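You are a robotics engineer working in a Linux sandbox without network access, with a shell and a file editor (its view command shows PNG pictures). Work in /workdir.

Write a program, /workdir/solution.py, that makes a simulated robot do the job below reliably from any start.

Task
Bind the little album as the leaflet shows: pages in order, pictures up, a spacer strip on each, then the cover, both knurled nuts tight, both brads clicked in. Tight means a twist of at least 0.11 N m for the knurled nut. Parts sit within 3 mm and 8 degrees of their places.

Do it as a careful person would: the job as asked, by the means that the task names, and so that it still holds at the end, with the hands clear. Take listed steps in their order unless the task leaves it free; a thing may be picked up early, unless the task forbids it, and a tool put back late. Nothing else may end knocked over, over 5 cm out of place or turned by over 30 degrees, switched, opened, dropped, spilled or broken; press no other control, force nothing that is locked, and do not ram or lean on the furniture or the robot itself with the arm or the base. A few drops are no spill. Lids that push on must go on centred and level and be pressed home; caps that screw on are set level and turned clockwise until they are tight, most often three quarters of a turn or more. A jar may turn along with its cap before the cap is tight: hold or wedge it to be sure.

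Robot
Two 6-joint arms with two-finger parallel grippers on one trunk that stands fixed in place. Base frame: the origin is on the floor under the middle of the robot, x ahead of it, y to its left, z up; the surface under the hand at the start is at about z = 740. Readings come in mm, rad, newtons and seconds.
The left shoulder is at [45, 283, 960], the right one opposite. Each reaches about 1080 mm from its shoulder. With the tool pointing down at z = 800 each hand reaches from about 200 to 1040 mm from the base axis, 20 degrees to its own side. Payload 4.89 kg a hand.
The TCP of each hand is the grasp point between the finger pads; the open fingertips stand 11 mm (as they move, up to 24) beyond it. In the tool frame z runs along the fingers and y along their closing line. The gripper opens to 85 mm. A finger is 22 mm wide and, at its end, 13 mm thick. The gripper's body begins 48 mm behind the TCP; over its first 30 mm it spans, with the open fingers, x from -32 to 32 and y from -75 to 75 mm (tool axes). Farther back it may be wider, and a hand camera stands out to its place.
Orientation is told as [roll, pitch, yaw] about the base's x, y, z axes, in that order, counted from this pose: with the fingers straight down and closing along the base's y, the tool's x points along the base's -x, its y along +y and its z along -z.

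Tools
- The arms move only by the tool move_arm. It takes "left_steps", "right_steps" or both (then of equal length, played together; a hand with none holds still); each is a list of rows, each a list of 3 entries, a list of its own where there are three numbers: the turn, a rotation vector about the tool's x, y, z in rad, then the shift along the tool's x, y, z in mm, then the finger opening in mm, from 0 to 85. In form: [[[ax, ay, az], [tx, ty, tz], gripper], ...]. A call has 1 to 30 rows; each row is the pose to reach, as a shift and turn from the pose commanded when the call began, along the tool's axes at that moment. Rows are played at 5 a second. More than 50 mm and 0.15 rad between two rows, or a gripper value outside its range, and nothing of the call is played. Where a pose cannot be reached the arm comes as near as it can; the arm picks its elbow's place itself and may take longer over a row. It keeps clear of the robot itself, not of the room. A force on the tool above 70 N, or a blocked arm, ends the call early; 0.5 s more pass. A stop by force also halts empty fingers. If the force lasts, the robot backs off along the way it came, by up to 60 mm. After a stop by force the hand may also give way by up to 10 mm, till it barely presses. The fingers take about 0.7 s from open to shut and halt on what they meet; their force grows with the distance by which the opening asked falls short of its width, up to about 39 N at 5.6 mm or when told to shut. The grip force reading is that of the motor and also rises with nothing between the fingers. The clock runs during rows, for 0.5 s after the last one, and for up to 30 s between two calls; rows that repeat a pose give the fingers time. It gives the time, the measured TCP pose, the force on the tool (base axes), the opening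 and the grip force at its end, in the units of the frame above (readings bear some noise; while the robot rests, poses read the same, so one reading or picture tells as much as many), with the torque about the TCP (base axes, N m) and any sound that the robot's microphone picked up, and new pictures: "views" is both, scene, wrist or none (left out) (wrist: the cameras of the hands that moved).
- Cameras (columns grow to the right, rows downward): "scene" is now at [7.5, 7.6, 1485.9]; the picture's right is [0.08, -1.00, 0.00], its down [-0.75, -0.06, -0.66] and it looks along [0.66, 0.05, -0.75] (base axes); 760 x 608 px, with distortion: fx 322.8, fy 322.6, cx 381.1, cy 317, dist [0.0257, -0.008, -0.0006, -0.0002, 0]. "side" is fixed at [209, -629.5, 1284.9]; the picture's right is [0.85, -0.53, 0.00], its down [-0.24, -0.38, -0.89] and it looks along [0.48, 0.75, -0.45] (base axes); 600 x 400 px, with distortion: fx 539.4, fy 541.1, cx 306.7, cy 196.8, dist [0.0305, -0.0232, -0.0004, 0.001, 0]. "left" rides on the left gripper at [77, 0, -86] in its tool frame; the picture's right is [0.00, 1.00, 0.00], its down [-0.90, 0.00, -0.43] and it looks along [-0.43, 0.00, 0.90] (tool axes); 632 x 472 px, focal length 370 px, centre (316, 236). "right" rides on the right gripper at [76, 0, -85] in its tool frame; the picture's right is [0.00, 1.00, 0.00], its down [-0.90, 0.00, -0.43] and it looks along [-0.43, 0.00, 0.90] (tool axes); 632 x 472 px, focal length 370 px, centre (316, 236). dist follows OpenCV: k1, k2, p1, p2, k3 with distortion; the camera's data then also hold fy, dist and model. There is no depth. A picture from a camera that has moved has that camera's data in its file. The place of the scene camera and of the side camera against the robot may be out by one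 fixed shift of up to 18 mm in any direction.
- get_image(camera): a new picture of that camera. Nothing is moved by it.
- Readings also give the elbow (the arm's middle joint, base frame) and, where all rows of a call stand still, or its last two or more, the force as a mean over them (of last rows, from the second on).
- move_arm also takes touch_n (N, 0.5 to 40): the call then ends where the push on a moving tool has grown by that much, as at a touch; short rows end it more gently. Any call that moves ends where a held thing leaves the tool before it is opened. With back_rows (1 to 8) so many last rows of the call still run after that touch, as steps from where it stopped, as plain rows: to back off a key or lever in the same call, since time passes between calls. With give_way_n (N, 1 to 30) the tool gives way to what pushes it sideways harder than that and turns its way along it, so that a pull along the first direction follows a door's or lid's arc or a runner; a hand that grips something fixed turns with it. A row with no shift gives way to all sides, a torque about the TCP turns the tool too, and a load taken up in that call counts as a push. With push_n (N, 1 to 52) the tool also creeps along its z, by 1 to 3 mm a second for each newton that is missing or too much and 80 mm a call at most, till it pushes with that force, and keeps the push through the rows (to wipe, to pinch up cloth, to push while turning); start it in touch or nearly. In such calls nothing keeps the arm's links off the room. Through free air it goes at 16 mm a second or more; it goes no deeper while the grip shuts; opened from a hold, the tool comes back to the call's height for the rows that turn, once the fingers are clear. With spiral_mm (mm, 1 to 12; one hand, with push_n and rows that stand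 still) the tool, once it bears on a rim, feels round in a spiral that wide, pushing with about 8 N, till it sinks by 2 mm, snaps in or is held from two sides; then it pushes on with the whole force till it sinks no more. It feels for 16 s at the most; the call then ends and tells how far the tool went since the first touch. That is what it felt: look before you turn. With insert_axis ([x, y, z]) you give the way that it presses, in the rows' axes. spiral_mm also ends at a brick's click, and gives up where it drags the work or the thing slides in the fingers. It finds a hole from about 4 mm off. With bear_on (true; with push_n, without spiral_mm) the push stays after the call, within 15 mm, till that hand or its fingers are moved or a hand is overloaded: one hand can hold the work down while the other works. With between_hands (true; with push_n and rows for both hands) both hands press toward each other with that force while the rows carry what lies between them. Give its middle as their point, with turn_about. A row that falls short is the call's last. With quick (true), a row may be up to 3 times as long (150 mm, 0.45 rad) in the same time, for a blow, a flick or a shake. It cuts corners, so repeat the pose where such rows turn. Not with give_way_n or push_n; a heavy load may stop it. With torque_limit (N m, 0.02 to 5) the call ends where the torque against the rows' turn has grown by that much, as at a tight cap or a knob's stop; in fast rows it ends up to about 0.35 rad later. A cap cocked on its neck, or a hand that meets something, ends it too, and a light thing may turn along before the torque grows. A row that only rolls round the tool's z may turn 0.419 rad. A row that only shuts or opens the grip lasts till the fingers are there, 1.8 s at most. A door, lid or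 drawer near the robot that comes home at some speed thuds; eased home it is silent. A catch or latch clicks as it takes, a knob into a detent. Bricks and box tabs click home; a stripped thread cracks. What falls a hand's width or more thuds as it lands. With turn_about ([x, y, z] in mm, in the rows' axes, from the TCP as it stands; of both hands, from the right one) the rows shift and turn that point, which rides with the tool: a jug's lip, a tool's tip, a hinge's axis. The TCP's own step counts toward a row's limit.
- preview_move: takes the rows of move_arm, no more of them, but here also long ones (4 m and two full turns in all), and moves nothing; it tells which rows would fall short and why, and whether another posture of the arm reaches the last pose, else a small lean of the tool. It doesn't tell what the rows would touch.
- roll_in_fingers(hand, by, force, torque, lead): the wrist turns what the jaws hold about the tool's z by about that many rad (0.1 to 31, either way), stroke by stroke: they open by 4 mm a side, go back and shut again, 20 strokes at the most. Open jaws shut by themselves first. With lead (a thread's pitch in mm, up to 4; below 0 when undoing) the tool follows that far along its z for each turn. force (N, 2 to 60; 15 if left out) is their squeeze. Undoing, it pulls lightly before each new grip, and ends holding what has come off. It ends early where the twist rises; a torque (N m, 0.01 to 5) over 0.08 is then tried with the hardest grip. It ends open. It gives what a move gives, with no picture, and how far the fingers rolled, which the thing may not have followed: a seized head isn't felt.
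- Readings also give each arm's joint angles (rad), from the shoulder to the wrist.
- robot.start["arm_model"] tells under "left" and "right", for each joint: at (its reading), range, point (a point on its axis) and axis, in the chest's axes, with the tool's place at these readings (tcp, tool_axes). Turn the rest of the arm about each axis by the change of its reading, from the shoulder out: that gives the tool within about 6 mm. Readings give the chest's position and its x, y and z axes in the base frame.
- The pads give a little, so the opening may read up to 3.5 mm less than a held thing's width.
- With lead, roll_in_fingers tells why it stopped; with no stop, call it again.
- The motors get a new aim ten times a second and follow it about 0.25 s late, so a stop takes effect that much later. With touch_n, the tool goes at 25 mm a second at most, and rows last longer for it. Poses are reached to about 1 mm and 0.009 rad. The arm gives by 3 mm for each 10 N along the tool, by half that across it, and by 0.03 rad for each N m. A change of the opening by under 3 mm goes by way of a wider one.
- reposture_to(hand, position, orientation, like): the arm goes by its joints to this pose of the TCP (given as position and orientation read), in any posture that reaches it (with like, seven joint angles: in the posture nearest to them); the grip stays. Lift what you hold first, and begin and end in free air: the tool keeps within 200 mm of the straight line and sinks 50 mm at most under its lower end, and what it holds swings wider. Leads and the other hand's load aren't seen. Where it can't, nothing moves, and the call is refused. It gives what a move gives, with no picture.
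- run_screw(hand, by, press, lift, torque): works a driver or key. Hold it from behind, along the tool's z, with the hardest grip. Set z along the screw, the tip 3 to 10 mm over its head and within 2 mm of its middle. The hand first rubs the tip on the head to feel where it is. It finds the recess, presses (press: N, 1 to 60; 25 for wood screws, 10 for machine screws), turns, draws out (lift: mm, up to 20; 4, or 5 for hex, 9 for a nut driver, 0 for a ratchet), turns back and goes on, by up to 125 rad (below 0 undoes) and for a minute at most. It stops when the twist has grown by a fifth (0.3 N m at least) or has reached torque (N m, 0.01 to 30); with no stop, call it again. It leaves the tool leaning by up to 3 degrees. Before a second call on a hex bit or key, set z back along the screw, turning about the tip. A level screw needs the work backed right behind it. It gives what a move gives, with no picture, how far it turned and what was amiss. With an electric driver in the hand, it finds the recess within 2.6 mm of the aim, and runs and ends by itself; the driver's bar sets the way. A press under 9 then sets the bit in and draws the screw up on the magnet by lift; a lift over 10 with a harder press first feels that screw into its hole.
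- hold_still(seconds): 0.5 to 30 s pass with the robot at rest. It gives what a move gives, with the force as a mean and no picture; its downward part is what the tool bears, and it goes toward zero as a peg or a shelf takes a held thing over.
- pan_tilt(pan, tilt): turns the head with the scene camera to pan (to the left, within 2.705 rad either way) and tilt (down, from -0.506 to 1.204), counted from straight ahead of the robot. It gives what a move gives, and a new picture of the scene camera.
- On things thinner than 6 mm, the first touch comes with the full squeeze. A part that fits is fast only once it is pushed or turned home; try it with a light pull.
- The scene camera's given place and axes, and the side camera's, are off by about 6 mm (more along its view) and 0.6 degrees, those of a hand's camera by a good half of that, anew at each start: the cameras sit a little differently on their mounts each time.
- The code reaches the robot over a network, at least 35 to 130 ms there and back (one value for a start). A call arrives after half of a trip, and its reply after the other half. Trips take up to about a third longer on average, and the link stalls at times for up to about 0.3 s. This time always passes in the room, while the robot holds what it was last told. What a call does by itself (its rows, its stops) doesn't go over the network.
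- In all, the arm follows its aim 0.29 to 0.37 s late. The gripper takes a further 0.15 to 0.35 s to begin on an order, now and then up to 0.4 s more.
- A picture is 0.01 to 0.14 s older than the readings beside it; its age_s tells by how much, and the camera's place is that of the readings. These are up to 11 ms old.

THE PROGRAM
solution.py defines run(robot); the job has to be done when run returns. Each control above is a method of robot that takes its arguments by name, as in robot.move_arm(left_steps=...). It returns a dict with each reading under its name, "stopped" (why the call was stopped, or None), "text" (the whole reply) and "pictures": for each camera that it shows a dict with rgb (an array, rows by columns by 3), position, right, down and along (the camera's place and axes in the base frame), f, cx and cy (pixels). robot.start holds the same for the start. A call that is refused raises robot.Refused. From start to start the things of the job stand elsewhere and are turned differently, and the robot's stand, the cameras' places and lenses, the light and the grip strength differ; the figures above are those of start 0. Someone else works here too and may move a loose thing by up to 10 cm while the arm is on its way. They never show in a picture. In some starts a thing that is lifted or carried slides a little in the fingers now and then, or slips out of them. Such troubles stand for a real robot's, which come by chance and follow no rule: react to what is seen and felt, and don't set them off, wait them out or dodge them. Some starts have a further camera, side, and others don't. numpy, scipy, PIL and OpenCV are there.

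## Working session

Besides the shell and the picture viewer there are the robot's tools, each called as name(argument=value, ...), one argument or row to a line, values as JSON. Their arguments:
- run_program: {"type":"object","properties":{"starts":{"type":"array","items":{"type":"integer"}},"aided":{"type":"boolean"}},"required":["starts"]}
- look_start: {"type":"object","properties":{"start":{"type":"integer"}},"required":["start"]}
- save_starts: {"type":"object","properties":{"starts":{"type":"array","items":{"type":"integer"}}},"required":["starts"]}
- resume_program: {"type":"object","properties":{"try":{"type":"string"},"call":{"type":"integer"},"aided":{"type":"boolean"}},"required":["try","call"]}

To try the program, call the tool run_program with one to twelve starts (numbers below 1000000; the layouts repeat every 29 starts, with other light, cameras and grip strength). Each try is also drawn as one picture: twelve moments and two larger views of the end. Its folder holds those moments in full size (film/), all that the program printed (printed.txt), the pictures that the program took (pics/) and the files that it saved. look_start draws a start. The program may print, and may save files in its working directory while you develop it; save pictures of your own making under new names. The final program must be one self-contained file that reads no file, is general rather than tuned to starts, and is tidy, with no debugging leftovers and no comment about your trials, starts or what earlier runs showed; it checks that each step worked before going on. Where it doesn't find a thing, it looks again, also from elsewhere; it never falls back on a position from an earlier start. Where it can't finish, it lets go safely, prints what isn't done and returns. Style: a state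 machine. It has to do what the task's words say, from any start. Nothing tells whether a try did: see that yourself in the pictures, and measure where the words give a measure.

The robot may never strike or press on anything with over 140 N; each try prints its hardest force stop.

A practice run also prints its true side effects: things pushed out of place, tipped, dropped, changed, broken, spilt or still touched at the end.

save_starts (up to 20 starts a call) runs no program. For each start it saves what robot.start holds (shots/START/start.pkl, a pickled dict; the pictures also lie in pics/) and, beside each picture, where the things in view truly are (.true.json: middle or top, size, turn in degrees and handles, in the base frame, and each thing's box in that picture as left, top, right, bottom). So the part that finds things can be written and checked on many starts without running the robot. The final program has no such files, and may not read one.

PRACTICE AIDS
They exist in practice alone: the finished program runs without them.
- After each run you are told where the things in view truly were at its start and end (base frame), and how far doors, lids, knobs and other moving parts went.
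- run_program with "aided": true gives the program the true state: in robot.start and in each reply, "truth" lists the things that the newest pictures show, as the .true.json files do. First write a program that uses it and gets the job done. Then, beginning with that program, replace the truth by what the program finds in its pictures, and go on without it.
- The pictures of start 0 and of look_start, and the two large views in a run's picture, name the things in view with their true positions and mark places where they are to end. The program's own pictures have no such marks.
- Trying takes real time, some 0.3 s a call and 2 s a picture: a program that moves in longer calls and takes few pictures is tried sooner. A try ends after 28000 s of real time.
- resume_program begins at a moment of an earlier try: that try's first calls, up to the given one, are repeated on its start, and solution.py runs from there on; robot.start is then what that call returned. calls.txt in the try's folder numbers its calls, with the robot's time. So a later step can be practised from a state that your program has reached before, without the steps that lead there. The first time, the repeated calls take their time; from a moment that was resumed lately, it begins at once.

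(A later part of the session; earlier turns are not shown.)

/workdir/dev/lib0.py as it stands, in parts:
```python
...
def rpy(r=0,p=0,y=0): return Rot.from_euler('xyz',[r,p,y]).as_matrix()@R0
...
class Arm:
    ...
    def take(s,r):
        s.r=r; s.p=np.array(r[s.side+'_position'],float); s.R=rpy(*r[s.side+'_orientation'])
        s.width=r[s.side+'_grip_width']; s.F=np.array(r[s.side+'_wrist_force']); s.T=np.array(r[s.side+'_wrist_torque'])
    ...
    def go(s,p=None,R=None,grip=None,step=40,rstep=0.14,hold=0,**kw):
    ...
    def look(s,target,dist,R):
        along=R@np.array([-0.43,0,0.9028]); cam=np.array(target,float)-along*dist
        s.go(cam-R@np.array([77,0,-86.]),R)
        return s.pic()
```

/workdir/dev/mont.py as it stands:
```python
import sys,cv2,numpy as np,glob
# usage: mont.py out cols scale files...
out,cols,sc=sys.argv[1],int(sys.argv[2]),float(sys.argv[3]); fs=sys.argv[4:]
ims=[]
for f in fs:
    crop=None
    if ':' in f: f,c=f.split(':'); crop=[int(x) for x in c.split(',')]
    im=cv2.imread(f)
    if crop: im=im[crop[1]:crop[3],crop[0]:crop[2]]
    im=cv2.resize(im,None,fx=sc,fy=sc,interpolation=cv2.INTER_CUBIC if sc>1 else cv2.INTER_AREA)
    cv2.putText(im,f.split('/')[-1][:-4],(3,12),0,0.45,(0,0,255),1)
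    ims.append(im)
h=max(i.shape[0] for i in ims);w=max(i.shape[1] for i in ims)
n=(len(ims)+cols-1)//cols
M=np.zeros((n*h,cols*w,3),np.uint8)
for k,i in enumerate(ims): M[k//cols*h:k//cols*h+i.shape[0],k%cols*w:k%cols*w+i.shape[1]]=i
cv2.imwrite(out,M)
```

View /workdir/tmp/m.png

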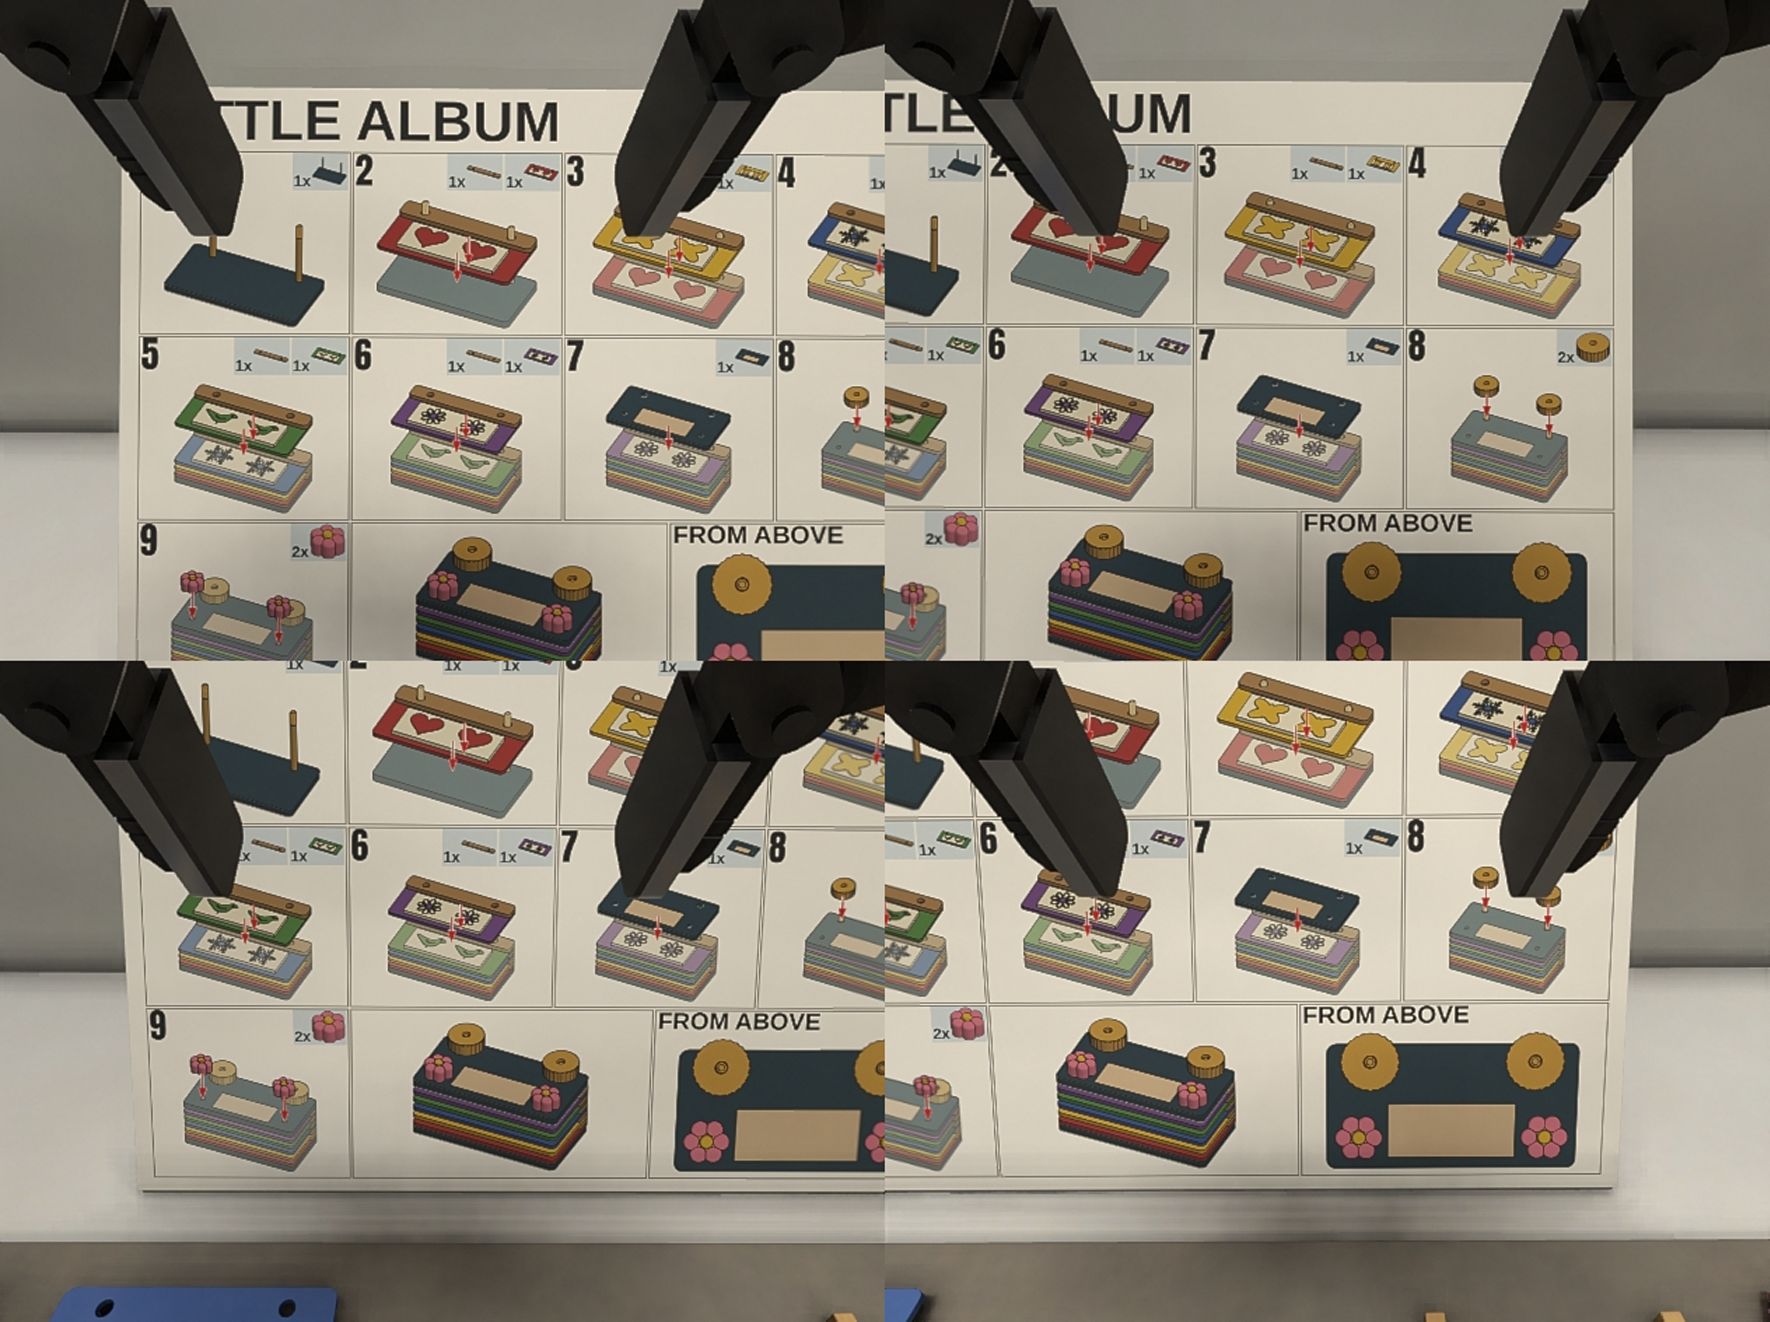

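View /workdir/tmp/m2.png

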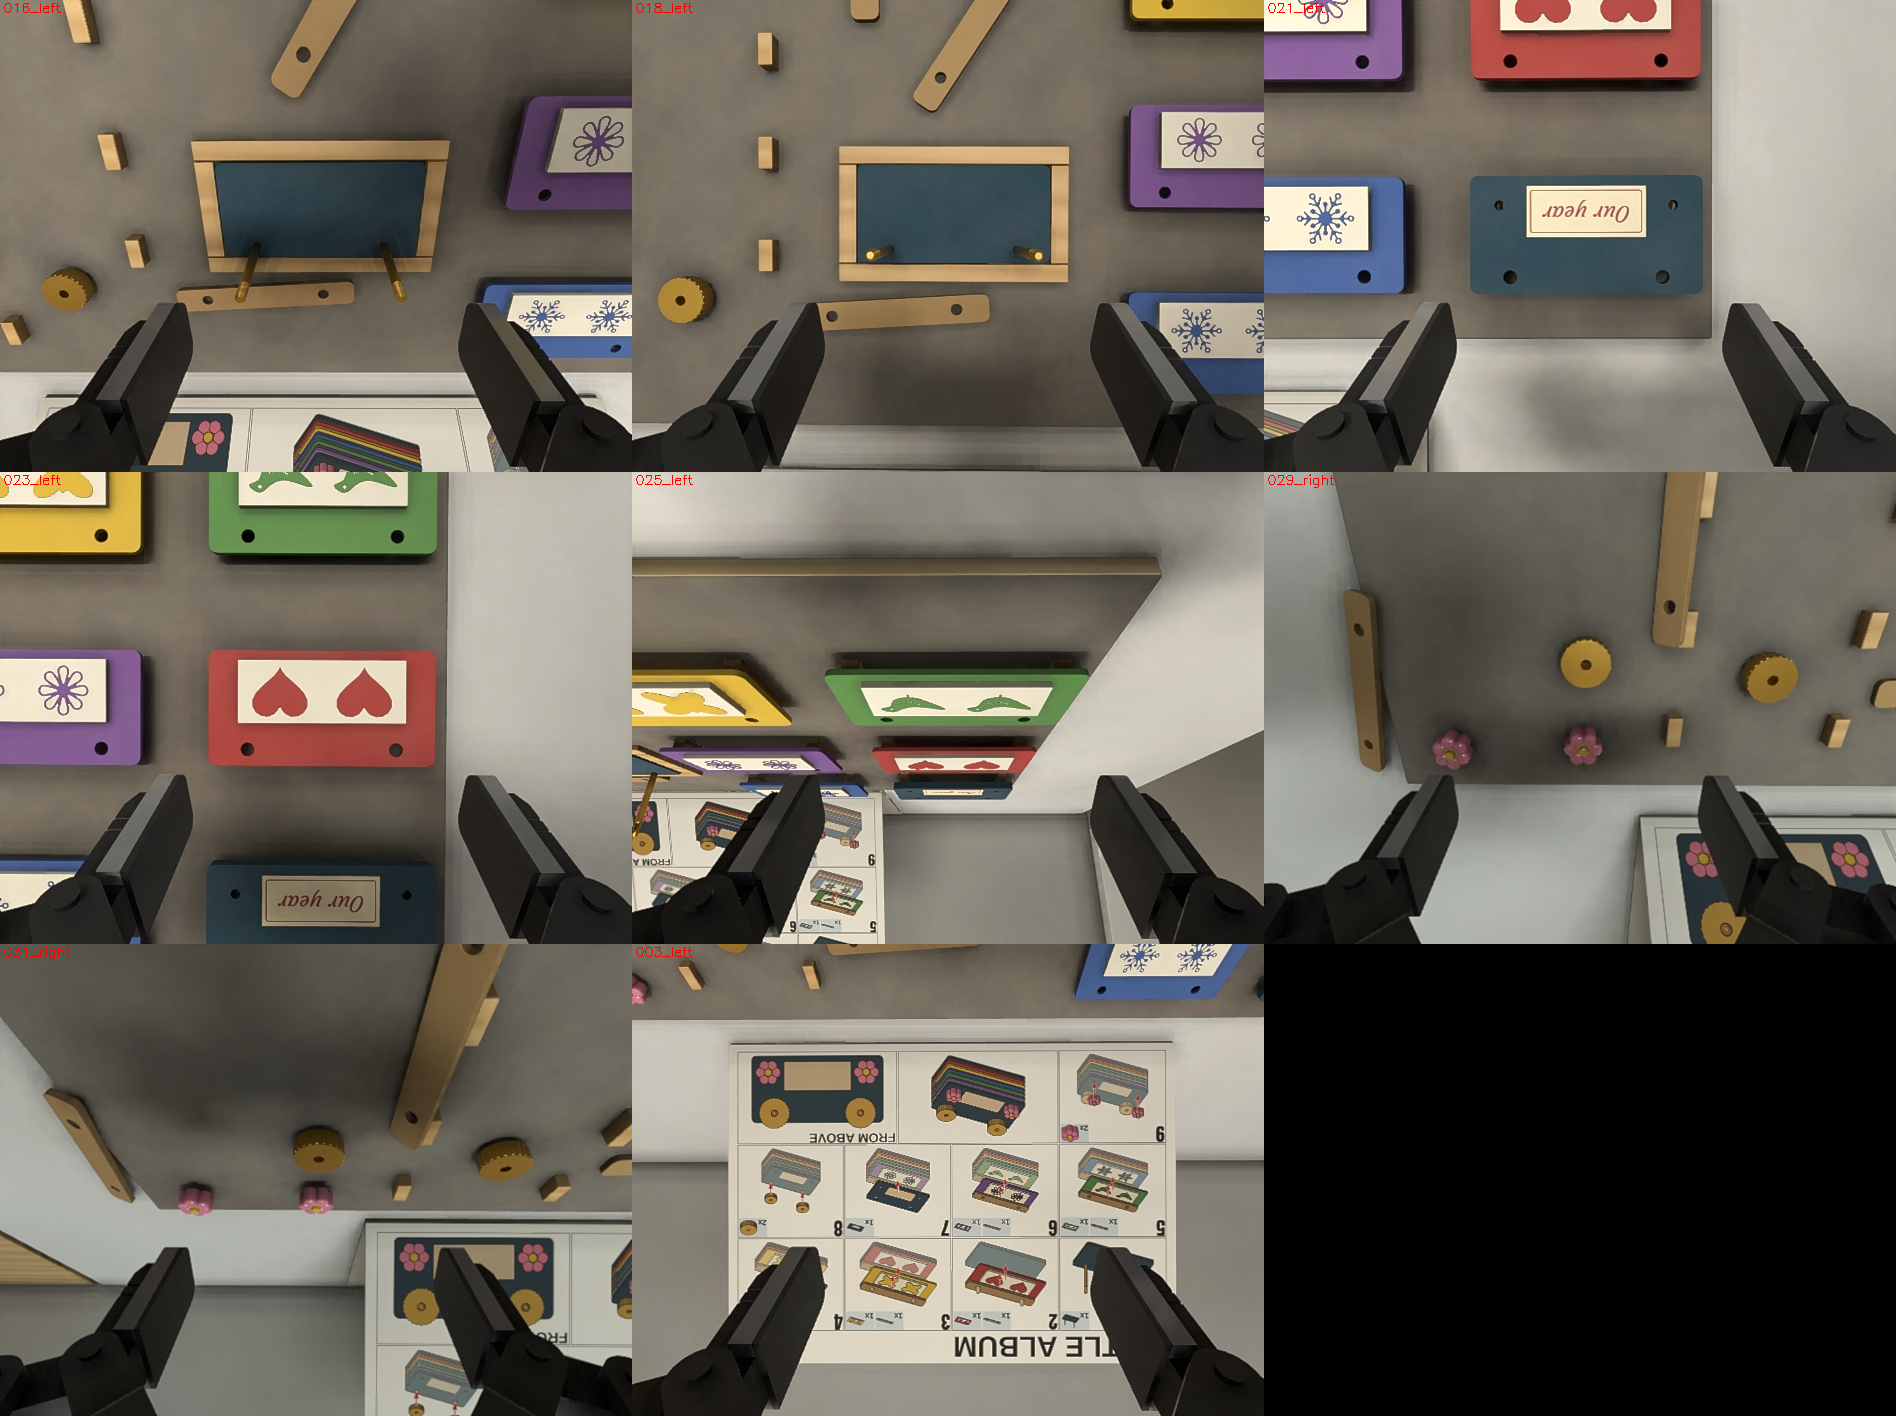

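```bash
cd /workdir; python3 - <<'E'
import pickle,numpy as np,cv2
ims=[]
for s in range(29):
    d=pickle.load(open(f'shots/{s}/start.pkl','rb'))
    if s<10 or 1:
      o=[]
      for k in ('left','right'):
        c=d['pictures'][k]; p=np.array(d[k+'_position']); o.append((c['f'],c['cx'],c['cy'],c['rgb'].shape[:2],c.get('dist'),np.round((c['position']-p)*[-1,1,-1],1).tolist(),np.round(c['along'],3).tolist()))
      if s<8: print(s,o)
      else: print(s,[x[0] for x in o],[x[3] for x in o],d['pictures']['scene']['rgb'].shape,d['pictures']['scene']['f'])
E
cat > dev/e2.py <<'E'
def run(robot):
    L=Arm(robot,'left'); Rr=Arm(robot,'right')
    B=np.array([733.,105,749])
    L.go([500,400,1030],rpy())
    P=np.array([600,-200,800.])
    for k in range(4): Rr.go(P,rpy())
    r=robot.hold_still(seconds=1); Rr.take(r); print(Rr.p,r['right_orientation'])
    for g in (85,70,56,40,30,23,16,8,0):
        Rr.go(P+[0,0,-17],rpy(),grip=g,hold=3)
        Rr.go(P+[0,0,-45],rpy(),step=1.0,touch_n=3)
        r=robot.hold_still(seconds=0.5); Rr.take(r); print('   TOUCH',g,Rr.width,Rr.p,Rr.F)
    Rr.go(P+[0,0,60],rpy(),grip=85)
    Rr.look(B+[90,-249,10],125,rpy(0,-0.0,0))
    Rr.go(Rr.p+[0,0,50])
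    Rr.look(B+[93,-323,10],170,rpy(0,-0.75,0.6))
    Rr.go(Rr.p+[0,0,100])
    Rr.look(B+[20,-36,50],120,rpy(0,-0.6,0))
    Rr.look(B+[20,0,50],130,rpy(0,0,0))
    Rr.look(B+[20,0,50],130,rpy(0,0,1.57))
    print(Rr.r['text'])
E
cat dev/lib0.py dev/e2.py > solution.py
```

```text
0 [(370.0, 316.0, 236.0, (472, 632), None, [76.3, 0.2, -86.2], [0.43, -0.001, -0.903]), (370.0, 316.0, 236.0, (472, 632), None, [75.6, 0.6, -86.0], [0.43, -0.001, -0.903])]
1 [(370.0, 316.0, 236.0, (472, 632), None, [76.1, 0.3, -86.2], [0.429, 0.001, -0.903]), (370.0, 316.0, 236.0, (472, 632), None, [75.9, 0.8, -87.0], [0.43, -0.001, -0.903])]
2 [(370.0, 316.0, 236.0, (472, 632), None, [76.3, 0.5, -86.2], [0.43, 0.001, -0.903]), (370.0, 316.0, 236.0, (472, 632), None, [75.7, 0.4, -86.9], [0.43, 0.001, -0.903])]
3 [(370.0, 316.0, 236.0, (472, 632), None, [77.3, 0.1, -86.2], [0.43, -0.002, -0.903]), (370.0, 316.0, 236.0, (472, 632), None, [77.3, 0.3, -86.5], [0.43, -0.002, -0.903])]
4 [(370.0, 316.0, 236.0, (472, 632), None, [76.6, 0.6, -86.3], [0.429, -0.0, -0.903]), (370.0, 316.0, 236.0, (472, 632), None, [76.3, 0.8, -86.7], [0.429, -0.001, -0.903])]
5 [(370.0, 316.0, 236.0, (472, 632), None, [76.5, 0.4, -86.6], [0.431, 0.0, -0.902]), (370.0, 316.0, 236.0, (472, 632), None, [76.4, 0.4, -86.7], [0.431, 0.001, -0.902])]
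6 [(370.0, 316.0, 236.0, (472, 632), None, [76.7, 0.7, -86.4], [0.432, -0.0, -0.902]), (370.0, 316.0, 236.0, (472, 632), None, [76.8, 1.1, -87.4], [0.432, -0.0, -0.902])]
7 [(370.0, 316.0, 236.0, (472, 632), None, [76.4, 0.1, -86.4], [0.432, 0.001, -0.902]), (370.0, 316.0, 236.0, (472, 632), None, [75.8, 0.3, -87.1], [0.432, 0.001, -0.902])]
8 [370.0, 370.0] [(472, 632), (472, 632)] (608, 760, 3) 305.5
9 [370.0, 370.0] [(472, 632), (472, 632)] (608, 760, 3) 338.4
10 [370.0, 370.0] [(472, 632), (472, 632)] (608, 760, 3) 337.1
11 [370.0, 370.0] [(472, 632), (472, 632)] (608, 760, 3) 369.9
12 [370.0, 370.0] [(472, 632), (472, 632)] (608, 760, 3) 313.3
13 [370.0, 370.0] [(472, 632), (472, 632)] (608, 760, 3) 324.3
14 [370.0, 370.0] [(472, 632), (472, 632)] (608, 760, 3) 332.1
15 [370.0, 370.0] [(472, 632), (472, 632)] (608, 760, 3) 300.1
16 [370.0, 370.0] [(472, 632), (472, 632)] (608, 760, 3) 306.4
17 [370.0, 370.0] [(472, 632), (472, 632)] (608, 760, 3) 310.0
18 [370.0, 370.0] [(472, 632), (472, 632)] (608, 760, 3) 338.3
19 [370.0, 370.0] [(472, 632), (472, 632)] (608, 760, 3) 294.6
20 [370.0, 370.0] [(472, 632), (472, 632)] (608, 760, 3) 387.3
21 [370.0, 370.0] [(472, 632), (472, 632)] (608, 760, 3) 331.9
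22 [370.0, 370.0] [(472, 632), (472, 632)] (608, 760, 3) 343.3
23 [370.0, 370.0] [(472, 632), (472, 632)] (608, 760, 3) 380.7
24 [370.0, 370.0] [(472, 632), (472, 632)] (608, 760, 3) 339.9
25 [370.0, 370.0] [(472, 632), (472, 632)] (608, 760, 3) 396.8
26 [370.0, 370.0] [(472, 632), (472, 632)] (608, 760, 3) 360.0
27 [370.0, 370.0] [(472, 632), (472, 632)] (608, 760, 3) 354.6
28 [370.0, 370.0] [(472, 632), (472, 632)] (608, 760, 3) 349.0
```

run_program(
  starts=[0],
)

```text
start 0: the program ran to its end; ended at 79 s after 46 calls; force stops 0; side effects: none; picture: runs/004_start0/film.png
truly, at the start (base frame, mm): red page middle [701.0, 400.0, 761.0], turned -90.0 degrees; spacer strip middle [790.0, 71.0, 751.0], turned -87.0 degrees; yellow page middle [598.0, 257.0, 761.0], turned -90.0 degrees; spacer strip middle [710.0, -102.0, 756.0], turned 180.0 degrees; blue page middle [804.0, 257.0, 761.0], turned -90.0 degrees; spacer strip middle [567.0, 53.0, 751.0], turned 1.0 degrees; green page middle [598.0, 400.0, 761.0], turned -90.0 degrees; spacer strip middle [625.0, 117.0, 751.0], turned 147.0 degrees; purple page middle [701.0, 257.0, 761.0], turned -90.0 degrees; spacer strip middle [794.0, -265.0, 748.0], turned 169.0 degrees; front cover middle [804.0, 400.0, 761.0], turned -90.0 degrees; knurled nut middle [782.0, -47.0, 755.0], turned -82.0 degrees; knurled nut middle [774.0, -143.0, 755.0], turned -40.0 degrees; daisy brad middle [826.0, -218.0, 757.0], turned -175.0 degrees; daisy brad middle [823.0, -144.0, 757.0], turned 31.0 degrees; album project board middle [693.0, 105.0, 750.0], turned -90.0 degrees
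truly, at the end (base frame, mm): red page middle [701.0, 400.0, 761.0], turned -90.0 degrees; spacer strip middle [790.0, 71.0, 751.0], turned -86.0 degrees; yellow page middle [598.0, 257.0, 761.0], turned -90.0 degrees; spacer strip middle [710.0, -102.0, 756.0], turned 180.0 degrees; blue page middle [804.0, 257.0, 761.0], turned -90.0 degrees; spacer strip middle [567.0, 53.0, 751.0], turned 1.0 degrees; green page middle [598.0, 400.0, 761.0], turned -90.0 degrees; spacer strip middle [625.0, 117.0, 751.0], turned 147.0 degrees; purple page middle [701.0, 257.0, 761.0], turned -90.0 degrees; spacer strip middle [794.0, -265.0, 748.0], turned 169.0 degrees; front cover middle [804.0, 400.0, 761.0], turned -90.0 degrees; knurled nut middle [782.0, -47.0, 755.0], turned -81.0 degrees; knurled nut middle [774.0, -143.0, 755.0], turned -40.0 degrees; daisy brad middle [826.0, -218.0, 757.0], turned -175.0 degrees; daisy brad middle [823.0, -144.0, 757.0], turned 31.0 degrees; back cover middle [733.0, 105.0, 778.0], turned -90.0 degrees
go [ 600. -200.  755.] [0. 0. 0.] 0 {'touch_n': 3} -> [ 599.8 -199.6  772.8] [0.0, 0.005, 0.0] w 0.0 gf 28.9 F [0.4 0.5 0.6] T [-0.02  0.03  0.01] t 62.3 stopped in row 12 (right hand): the force on the tool changed by as much as was asked; the commanded pose now lies on the row's line, as far along as the tool got 
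   TOUCH 0 0.0 [ 599.8 -199.6  772.8] [-0.7  0.1  0.5]
right go [ 600. -200.  860.] [0. 0. 0.] 85 {} -> [ 599.1 -199.6  860.2] [0.002, 0.0, 0.0] w 85.3 gf 0.1 F [-0.2  0.7 -0.6] T [ 0.   -0.01 -0.03] t 65.2 None 
right go [ 846.2 -144.   785.8] [0. 0. 0.] 85 {} -> [ 847.6 -143.9  787.6] [0.0, -0.002, 0.0] w 85.3 gf 0.0 F [0.1 0.1 0.7] T [-0.02  0.05  0.03] t 67.2 None 
right go [ 847.6 -143.9  837.6] [ 0.    -0.002  0.   ] 85 {} -> [ 846.5 -145.3  836.7] [0.0, -0.005, 0.0] w 85.3 gf 0.1 F [-0.1 -1.  -1. ] T [0.   0.   0.01] t 68.3 None 
right go [ 790.4 -242.4  811. ] [ 0.   -0.75  0.6 ] 85 {} -> [ 790.4 -240.8  811.5] [0.0, -0.747, 0.6] w 85.3 gf 0.0 F [ 0.3  0.5 -0.1] T [-0.03  0.01  0.01] t 70.6 None 
right go [ 790.4 -240.8  911.5] [-0.    -0.747  0.6  ] 85 {} -> [ 792.5 -243.1  911.7] [0.002, -0.745, 0.6] w 85.3 gf 0.0 F [-0.1 -0.1 -1.1] T [-0.04  0.01  0.  ] t 72.0 None 
right go [761.4  69.  831.8] [ 0.  -0.6  0. ] 85 {} -> [761.1  70.3 831.4] [0.002, -0.6, -0.005] w 85.3 gf 0.0 F [-0.2  0.1  0.5] T [-0.01 -0.03 -0.02] t 74.4 None 
right go [774.1 105.  830.4] [0. 0. 0.] 85 {} -> [772.8 104.8 830. ] [-0.002, -0.007, -0.002] w 85.3 gf 0.1 F [-0.9  0.1 -0.2] T [-0.04  0.01 -0.03] t 76.1 None 
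right go [753.  126.1 830.4] [0.   0.   1.57] 85 {} -> [753.7 126.7 831.2] [0.002, 0.0, 1.574] w 85.3 gf 0.1 F [-0.3 -0.7  0. ] T [-0.01  0.    0.  ] t 79.2 None 
time_s: 79.2
left_position: [500.1, 399.7, 1028.6]
left_orientation: [0.0, 0.0, 0.0]
left_wrist_force: [1.1, -0.5, -0.3]
left_wrist_torque: [0.02, -0.02, -0.02]
left_grip_width: 85.4
left_grip_force: 0.1
left_joint angles: [-0.264, -0.133, 0.0, 1.99, 1.857, 1.571, -0.264]
left_elbow: [7.5, 399.7, 1381.3]
right_position: [753.7, 126.7, 831.2]
right_orientation: [0.002, 0.0, 1.574]
right_wrist_force: [-0.3, -0.7, 0.0]
right_wrist_torque: [-0.01, 0.0, 0.0]
right_grip_width: 85.3
right_grip_force: 0.1
right_joint angles: [0.515, 1.141, 0.0, 0.593, 1.733, 1.569, -1.059]
right_elbow: [391.8, -222.1, 1137.7]
right joints allow a turn about the tool's z of: [4.014, -1.92]
chest position: [0.0, -0.1, 960.0]
chest axes: [[1.0, 0.0, 0.0], [0.0, 1.0, 0.0], [0.0, 0.0, 1.0]]
head pan, tilt: [0.082, 0.85]
```

```bash
cd /workdir; grep -v "touch_n" runs/004_start0/printed.txt | head -26 | cut -c1-150; ls runs/004_start0/pics/*.png; P=runs/004_start0/pics; F=($P/0[1-9]*_right.png); python3 dev/mont.py tmp/m.png 3 2.5 ${F[0]}:190,140,440,340 ${F[1]}:190,140,440,340 ${F[2]}:190,100,440,300 ${F[3]}:150,100,400,300 ${F[4]}:190,60,440,260
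```

```text
left go [ 500  400 1030] [0. 0. 0.] 85.0 {} -> [ 500.   399.7 1029.6] [-0.004, 0.0, 0.0] w 85.4 gf 0.0 F [ 0.  -0.6  0.7] T [ 0.02 -0.03  0.  ] t 1.7 
right go [ 600. -200.  800.] [0. 0. 0.] 85.0 {} -> [ 598.8 -199.2  798.6] [0.0, 0.0, 0.0] w 85.3 gf 0.1 F [-0.5 -0.3  0.4] T [-0.01  0.06 -0.01] t 3.8
right go [ 600. -200.  800.] [0. 0. 0.] 85.0 {} -> [ 600.9 -200.   800.2] [0.0, 0.0, 0.0] w 85.3 gf 0.1 F [ 0.2 -0.6  0.4] T [0.03 0.01 0.03] t 4.6 No
right go [ 600. -200.  800.] [0. 0. 0.] 85.0 {} -> [ 599.6 -199.9  800.1] [0.0, 0.0, 0.0] w 85.3 gf 0.0 F [0.3 0.1 0.6] T [-0.01  0.02 -0.01] t 5.5 No
right go [ 600. -200.  800.] [0. 0. 0.] 85.0 {} -> [ 599.6 -200.   800.1] [0.0, 0.0, 0.0] w 85.3 gf 0.0 F [-0.3  0.8 -0.4] T [0.03 0.01 0.  ] t 6.3 No
[ 599.6 -200.   800.1] [0.0, 0.0, 0.0]
right go [ 600. -200.  783.] [0. 0. 0.] 85 {} -> [ 601.6 -201.   783.7] [0.0, 0.0, 0.0] w 85.3 gf 0.1 F [ 0.  -0.3 -0.3] T [-0.06  0.02 -0.01] t 9.3 N
   TOUCH 85 85.3 [ 599.7 -200.2  759.8] [-0.2 -0.4 -0.2]
right go [ 600. -200.  783.] [0. 0. 0.] 70 {} -> [ 600.  -200.1  782.8] [0.0, 0.0, 0.0] w 70.3 gf 0.0 F [-0.6  0.5  0.1] T [-0.01 -0.01 -0.02] t 17.8 
   TOUCH 70 70.3 [ 600.  -200.2  765. ] [ 0.  -0.4  0.6]
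right go [ 600. -200.  783.] [0. 0. 0.] 56 {} -> [ 599.3 -199.8  782.9] [0.0, -0.002, 0.0] w 55.9 gf 0.0 F [0.6 0.4 0. ] T [ 0.02 -0.01 -0.01] t 24.9 
   TOUCH 56 55.9 [ 600.9 -199.8  768.9] [ 1.1  0.2 -0.3]
right go [ 600. -200.  783.] [0. 0. 0.] 40 {} -> [ 600.  -200.1  782.8] [0.0, 0.005, 0.0] w 39.9 gf 0.1 F [0.1 0.2 0. ] T [0.01 0.01 0.02] t 31.3 None
   TOUCH 40 39.9 [ 599.9 -199.6  771.5] [-0.6  0.4  0.5]
right go [ 600. -200.  783.] [0. 0. 0.] 30 {} -> [ 600.1 -199.6  783.3] [0.0, -0.003, 0.0] w 30.2 gf 0.0 F [ 0.3 -0.4  0.5] T [-0.01  0.02 -0.02] t 37
   TOUCH 30 30.2 [ 599.5 -200.6  772.4] [-0.6 -0.4  0.3]
right go [ 600. -200.  783.] [0. 0. 0.] 23 {} -> [ 600.5 -199.9  782.8] [0.0, -0.003, 0.0] w 23.3 gf 0.2 F [0.  0.5 0. ] T [ 0.03 -0.01  0.  ] t 42.9 
   TOUCH 23 23.3 [ 600.5 -199.5  773. ] [-0.3  0.3  0.1]
right go [ 600. -200.  783.] [0. 0. 0.] 16 {} -> [ 600.3 -199.3  783. ] [0.0, 0.005, 0.0] w 16.1 gf 0.0 F [-1.3  0.5  0. ] T [ 0.06  0.03 -0.01] t 48.
   TOUCH 16 16.4 [ 599.8 -200.6  773.4] [ 0.6 -0.2  0. ]
right go [ 600. -200.  783.] [0. 0. 0.] 8 {} -> [ 600.6 -199.7  783.2] [0.0, -0.004, 0.0] w 8.4 gf 0.0 F [-0.2  0.6  0.8] T [-0.01 -0.02  0.  ] t 53.9
   TOUCH 8 8.4 [ 599.8 -200.6  773.3] [ 0.6 -0.2 -0.6]
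right go [ 600. -200.  783.] [0. 0. 0.] 0 {} -> [ 599.7 -199.6  782.9] [0.0, 0.005, 0.0] w 0.0 gf 31.7 F [-0.5 -0.1  0.7] T [-0.01  0.02  0.01] t 59.4
   TOUCH 0 0.0 [ 599.8 -199.6  772.8] [-0.7  0.1  0.5]
right go [ 600. -200.  860.] [0. 0. 0.] 85 {} -> [ 599.1 -199.6  860.2] [0.002, 0.0, 0.0] w 85.3 gf 0.1 F [-0.2  0.7 -0.6] T [ 0.   -0.01 -0.03] t 65.
right go [ 846.2 -144.   785.8] [0. 0. 0.] 85 {} -> [ 847.6 -143.9  787.6] [0.0, -0.002, 0.0] w 85.3 gf 0.0 F [0.1 0.1 0.7] T [-0.02  0.05  0.03] t 67
runs/004_start0/pics/000_left.png
runs/004_start0/pics/000_right.png
runs/004_start0/pics/000_scene.png
runs/004_start0/pics/000_side.png
runs/004_start0/pics/046_right.png
runs/004_start0/pics/050_right.png
runs/004_start0/pics/054_right.png
runs/004_start0/pics/056_right.png
runs/004_start0/pics/058_right.png
```

View /workdir/tmp/m.png

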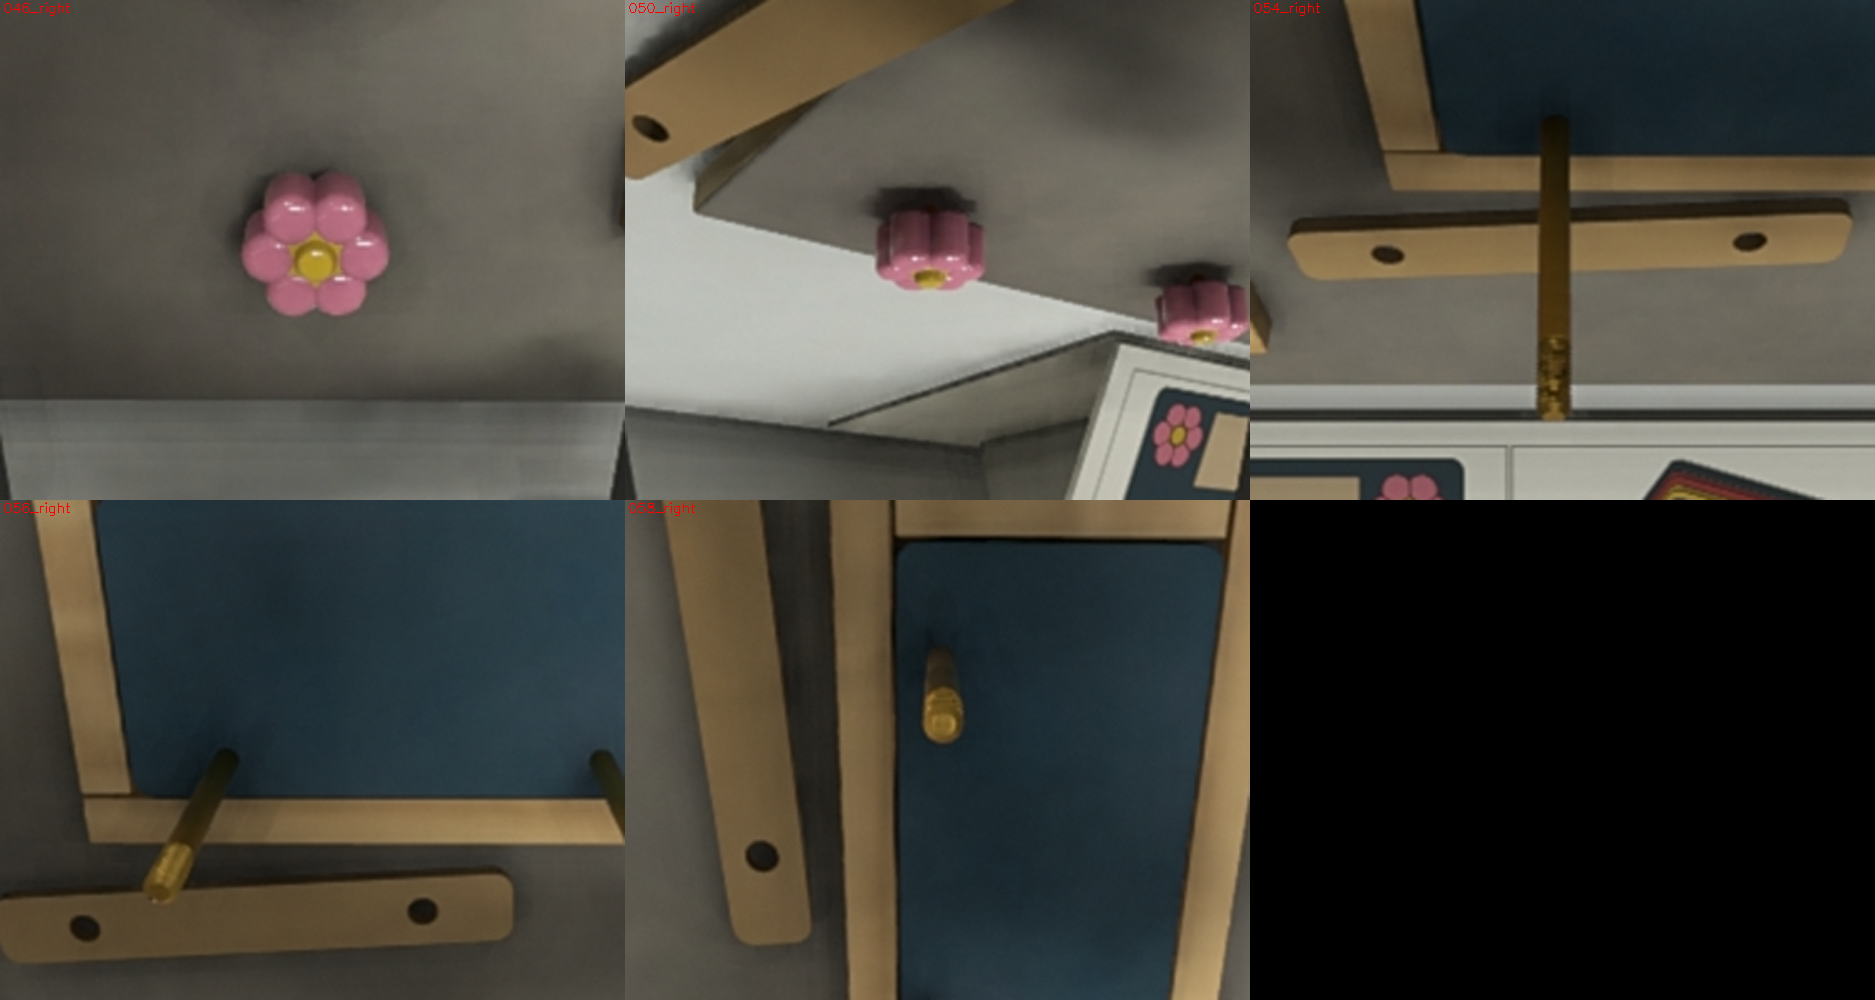

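```bash
cd /workdir; cat > dev/lib0.py <<'E'
import math, pickle
import numpy as np, cv2
from scipy.spatial.transform import Rotation as Rot
R0=np.diag([-1.,1.,-1.])
def rpy(r=0,p=0,y=0): return Rot.from_euler('xyz',[r,p,y]).as_matrix()@R0
def yp(y=0,p=0,r=0): return rpy(r,p,y)
def torpy(R): return Rot.from_matrix(R@R0).as_euler('xyz')
LOG=[]
class Arm:
    def __init__(s,robot,side):
        s.robot=robot; s.side=side; s.take(robot.start); s.grip=min(85.,max(0.,s.width)); s.cp=s.p.copy(); s.cR=s.R.copy()
    def take(s,r):
        s.r=r; s.p=np.array(r[s.side+'_position'],float); s.R=rpy(*r[s.side+'_orientation'])
        s.width=r[s.side+'_grip_width']; s.F=np.array(r[s.side+'_wrist_force']); s.T=np.array(r[s.side+'_wrist_torque'])
    def rows(s,p,R,grip,step=40,rstep=0.14,hold=0):
        d=s.cR.T@(np.array(p,float)-s.cp); rv=Rot.from_matrix(s.cR.T@R).as_rotvec()
        n=max(1,int(math.ceil(np.linalg.norm(d)/step)),int(math.ceil(np.linalg.norm(rv)/rstep)))
        rows=[[(rv*k/n).tolist(),(d*k/n).tolist(),float(grip)] for k in range(1,n+1)]
        return rows+[rows[-1]]*hold
    def go(s,p=None,R=None,grip=None,step=40,rstep=0.14,hold=0,quiet=False,**kw):
        p=s.cp if p is None else np.array(p,float); R=s.cR if R is None else R
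        if grip is not None: s.grip=grip
        while True:
            rows=s.rows(p,R,s.grip,step,rstep,hold); last=len(rows)<=30
            if not last: rows=rows[:25]
            r=s.robot.move_arm(**{s.side+'_steps':rows},**kw); s.take(r)
            d=s.cR@np.array(rows[-1][1]); rv=np.array(rows[-1][0]); f=1.
            if r['stopped'] and np.linalg.norm(d)>0.1: f=np.clip((s.p-s.cp)@d/(d@d),-1,1)
            s.cp=s.cp+d*f; s.cR=s.cR@Rot.from_rotvec(rv*f).as_matrix()
            if last or r['stopped']: break
        if not quiet: print(s.side[0],np.round(p,1),np.round(torpy(R),3),s.grip,kw or '','err',np.round(s.p-s.cp,1),np.round(Rot.from_matrix(s.R@s.cR.T).as_rotvec()*1000).astype(int),'z',s.p[2],'w',s.width,'gf',r[s.side+'_grip_force'],'F',s.F,'T',s.T,'t',r['time_s'],(r['stopped'] or '')[:70],r.get('sound',''))
        return r
    def pic(s,tag=''):
        r=s.robot.get_image(camera=s.side); s.take(r)
        LOG.append(dict(tag=tag,side=s.side,pic=r['pictures'][s.side],p=s.p,R=s.R,cp=s.cp,cR=s.cR,width=s.width,q=r[s.side+'_joint angles'],truth=r.get('truth')))
        return r['pictures'][s.side]
    def look(s,target,dist,R,tag='',**kw):
        along=R@np.array([-0.43,0,0.9028]); cam=np.array(target,float)-along*dist
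        s.go(cam-R@np.array([77,0,-86.]),R,**kw)
        return s.pic(tag)
def truth_B(robot):
    p=[t for t in robot.start['truth'] if t['name']=='purple page'] if isinstance(robot.start['truth'],list) else None
    return np.array(p[0]['centre'])+[32,-152,-12]
def dump(): pickle.dump(LOG,open('log.pkl','wb'))
E
cat > dev/e3.py <<'E'
def run(robot):
    L=Arm(robot,'left'); Rr=Arm(robot,'right')
    B=truth_B(robot)
    Rr.go([520,-420,1030],rpy())
    L.look(B+[-40,200,0],400,rpy(0,0.3,0),'survey',hold=2)
    for y,p,r in ((0,0.44,0),(0,-0.1,0),(1.57,0.44,0),(1.57,-0.1,0),(0.8,0.2,0),(-1.2,0.44,0),(-1.2,0,0)):
        L.look(B+[-10,70,10],230,rpy(r,p,y),'cal',hold=2)
    L.go([520,420,1030],rpy())
    Rr.look(B+[-40,-300,0],400,rpy(0,0.3,0),'survey',hold=2)
    Rr.look(B+[-40,-40,0],400,rpy(0,0.3,0),'survey',hold=2)
    for y,p,r in ((0,0.44,0),(0,-0.1,0),(1.57,0.44,0),(1.57,-0.1,0),(0.8,0.2,0),(-1.2,0.44,0),(-1.2,0,0)):
        Rr.look(B+[-10,70,10],230,rpy(r,p,y),'cal',hold=2)
    dump()
E
cat dev/lib0.py dev/e3.py > solution.py
```

```text
(no output)
```

run_program(
  starts=[0,4],
  aided=true,
)

```text
start 0: the program crashed; ended at 4 s after 3 calls; force stops 0; side effects: none; picture: runs/005_start0/film.png
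truly, at the start (base frame, mm): red page middle [701.0, 400.0, 761.0], turned -90.0 degrees; spacer strip middle [790.0, 71.0, 751.0], turned -87.0 degrees; yellow page middle [598.0, 257.0, 761.0], turned -90.0 degrees; spacer strip middle [710.0, -102.0, 756.0], turned 180.0 degrees; blue page middle [804.0, 257.0, 761.0], turned -90.0 degrees; spacer strip middle [567.0, 53.0, 751.0], turned 1.0 degrees; green page middle [598.0, 400.0, 761.0], turned -90.0 degrees; spacer strip middle [625.0, 117.0, 751.0], turned 147.0 degrees; purple page middle [701.0, 257.0, 761.0], turned -90.0 degrees; spacer strip middle [794.0, -265.0, 748.0], turned 169.0 degrees; front cover middle [804.0, 400.0, 761.0], turned -90.0 degrees; knurled nut middle [782.0, -47.0, 755.0], turned -82.0 degrees; knurled nut middle [774.0, -143.0, 755.0], turned -40.0 degrees; daisy brad middle [826.0, -218.0, 757.0], turned -175.0 degrees; daisy brad middle [823.0, -144.0, 757.0], turned 31.0 degrees; album project board middle [693.0, 105.0, 750.0], turned -90.0 degrees
truly, at the end (base frame, mm): red page middle [701.0, 400.0, 761.0], turned -90.0 degrees; spacer strip middle [790.0, 71.0, 751.0], turned -87.0 degrees; yellow page middle [598.0, 257.0, 761.0], turned -90.0 degrees; spacer strip middle [710.0, -102.0, 756.0], turned 180.0 degrees; blue page middle [804.0, 257.0, 761.0], turned -90.0 degrees; spacer strip middle [567.0, 53.0, 751.0], turned 1.0 degrees; green page middle [598.0, 400.0, 761.0], turned -90.0 degrees; spacer strip middle [625.0, 117.0, 751.0], turned 147.0 degrees; purple page middle [701.0, 257.0, 761.0], turned -90.0 degrees; spacer strip middle [794.0, -265.0, 748.0], turned 169.0 degrees; front cover middle [804.0, 400.0, 761.0], turned -90.0 degrees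; knurled nut middle [782.0, -47.0, 755.0], turned -82.0 degrees; knurled nut middle [774.0, -143.0, 755.0], turned -40.0 degrees; daisy brad middle [826.0, -218.0, 757.0], turned -175.0 degrees; daisy brad middle [823.0, -144.0, 757.0], turned 31.0 degrees; folded teal baby t-shirt middle [707.0, -556.0, 770.0], turned -89.0 degrees
r [ 520. -420. 1030.] [0. 0. 0.] 85.0  err [ 1.7 -0.5 -0.8] [ 3 -4  0] z 1029.2 w 85.3 gf 0.0 F [ 0.8  0.9 -0.3] T [ 0.    0.04 -0.01] t 2.2  
l [ 683.5  305.  1039.9] [0.  0.3 0. ] 85.0  err [-1.5  0.3 -0.9] [ 2 -2 -1] z 1039.0 w 85.4 gf 0.0 F [-0.3  0.  -0.3] T [ 0.01 -0.02  0.02] t 4.2  
Traceback (most recent call last):
  File "solution.py", line 49, in run
    L.look(B+[-40,200,0],400,rpy(0,0.3,0),'survey',hold=2)
    ~~~~~~^^^^^^^^^^^^^^^^^^^^^^^^^^^^^^^^^^^^^^^^^^^^^^^^
  File "solution.py", line 40, in look
    return s.pic(tag)
           ~~~~~^^^^^
  File "solution.py", line 34, in pic
    r=s.robot.get_image(camera=s.side); s.take(r)
                                        ~~~~~~^^^
  File "solution.py", line 13, in take
    s.r=r; s.p=np.array(r[s.side+'_position'],float); s.R=rpy(*r[s.side+'_orientation'])
                        ~^^^^^^^^^^^^^^^^^^^^
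KeyError: 'left_position'

start 4: the program crashed; ended at 4 s after 3 calls; force stops 0; side effects: none; picture: runs/005_start4/film.png
truly, at the start (base frame, mm): red page middle [601.0, 200.0, 761.0], turned -90.0 degrees; spacer strip middle [531.0, -465.0, 749.0], turned -40.0 degrees; yellow page middle [498.0, 57.0, 761.0], turned -90.0 degrees; spacer strip middle [414.0, -112.0, 742.0], turned 93.0 degrees; blue page middle [704.0, 57.0, 761.0], turned -90.0 degrees; spacer strip middle [685.0, -485.0, 748.0], turned -80.0 degrees; green page middle [498.0, 200.0, 761.0], turned -90.0 degrees; spacer strip middle [614.0, -398.0, 751.0], turned -76.0 degrees; purple page middle [601.0, 57.0, 761.0], turned -90.0 degrees; spacer strip middle [723.0, -197.0, 760.0], turned -107.0 degrees; front cover middle [704.0, 200.0, 761.0], turned -90.0 degrees; knurled nut middle [577.0, -171.0, 755.0], turned 60.0 degrees; knurled nut middle [480.0, -121.0, 755.0], turned -17.0 degrees; daisy brad middle [757.0, -357.0, 757.0], turned -149.0 degrees; daisy brad middle [453.0, -428.0, 757.0], turned 136.0 degrees; back cover middle [633.0, -95.0, 778.0], turned -90.0 degrees
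truly, at the end (base frame, mm): red page middle [601.0, 200.0, 761.0], turned -90.0 degrees; spacer strip middle [531.0, -465.0, 749.0], turned -40.0 degrees; yellow page middle [498.0, 57.0, 761.0], turned -90.0 degrees; spacer strip middle [414.0, -112.0, 742.0], turned 93.0 degrees; blue page middle [704.0, 57.0, 761.0], turned -90.0 degrees; spacer strip middle [685.0, -485.0, 748.0], turned -80.0 degrees; green page middle [498.0, 200.0, 761.0], turned -90.0 degrees; spacer strip middle [614.0, -398.0, 751.0], turned -76.0 degrees; purple page middle [601.0, 57.0, 761.0], turned -90.0 degrees; spacer strip middle [723.0, -197.0, 760.0], turned -107.0 degrees; front cover middle [704.0, 200.0, 761.0], turned -90.0 degrees; knurled nut middle [577.0, -171.0, 755.0], turned 60.0 degrees; knurled nut middle [480.0, -121.0, 755.0], turned -17.0 degrees; daisy brad middle [757.0, -357.0, 757.0], turned -149.0 degrees; daisy brad middle [453.0, -428.0, 757.0], turned 136.0 degrees; back cover middle [633.0, -95.0, 778.0], turned -90.0 degrees
r [ 520. -420. 1030.] [0. 0. 0.] 85.0  err [-0.2 -1.2 -0.4] [ 2 -3  0] z 1029.6 w 85.3 gf 0.0 F [ 0.2 -0.8 -0.4] T [ 0.04  0.01 -0.03] t 1.6  
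l [ 583.5  105.  1039.9] [0.  0.3 0. ] 85.0  err [0.3 0.3 0.1] [-2  0  1] z 1040.0 w 85.3 gf 0.0 F [-0.1 -1.  -0.7] T [-0.01 -0.04 -0.01] t 3.5  
Traceback (most recent call last):
  File "solution.py", line 49, in run
    L.look(B+[-40,200,0],400,rpy(0,0.3,0),'survey',hold=2)
    ~~~~~~^^^^^^^^^^^^^^^^^^^^^^^^^^^^^^^^^^^^^^^^^^^^^^^^
  File "solution.py", line 40, in look
    return s.pic(tag)
           ~~~~~^^^^^
  File "solution.py", line 34, in pic
    r=s.robot.get_image(camera=s.side); s.take(r)
                                        ~~~~~~^^^
  File "solution.py", line 13, in take
    s.r=r; s.p=np.array(r[s.side+'_position'],float); s.R=rpy(*r[s.side+'_orientation'])
                        ~^^^^^^^^^^^^^^^^^^^^
KeyError: 'left_position'
```

```bash
cd /workdir; sed -i "s/r=s.robot.get_image(camera=s.side); s.take(r)/r=s.robot.move_arm(**{s.side+'_steps':[[[0,0,0],[0,0,0],float(s.grip)]]},views='wrist'); s.take(r)/" dev/lib0.py; sed -i 's/,hold=2//' dev/e3.py; cat dev/lib0.py dev/e3.py > solution.py
```

```text
(no output)
```

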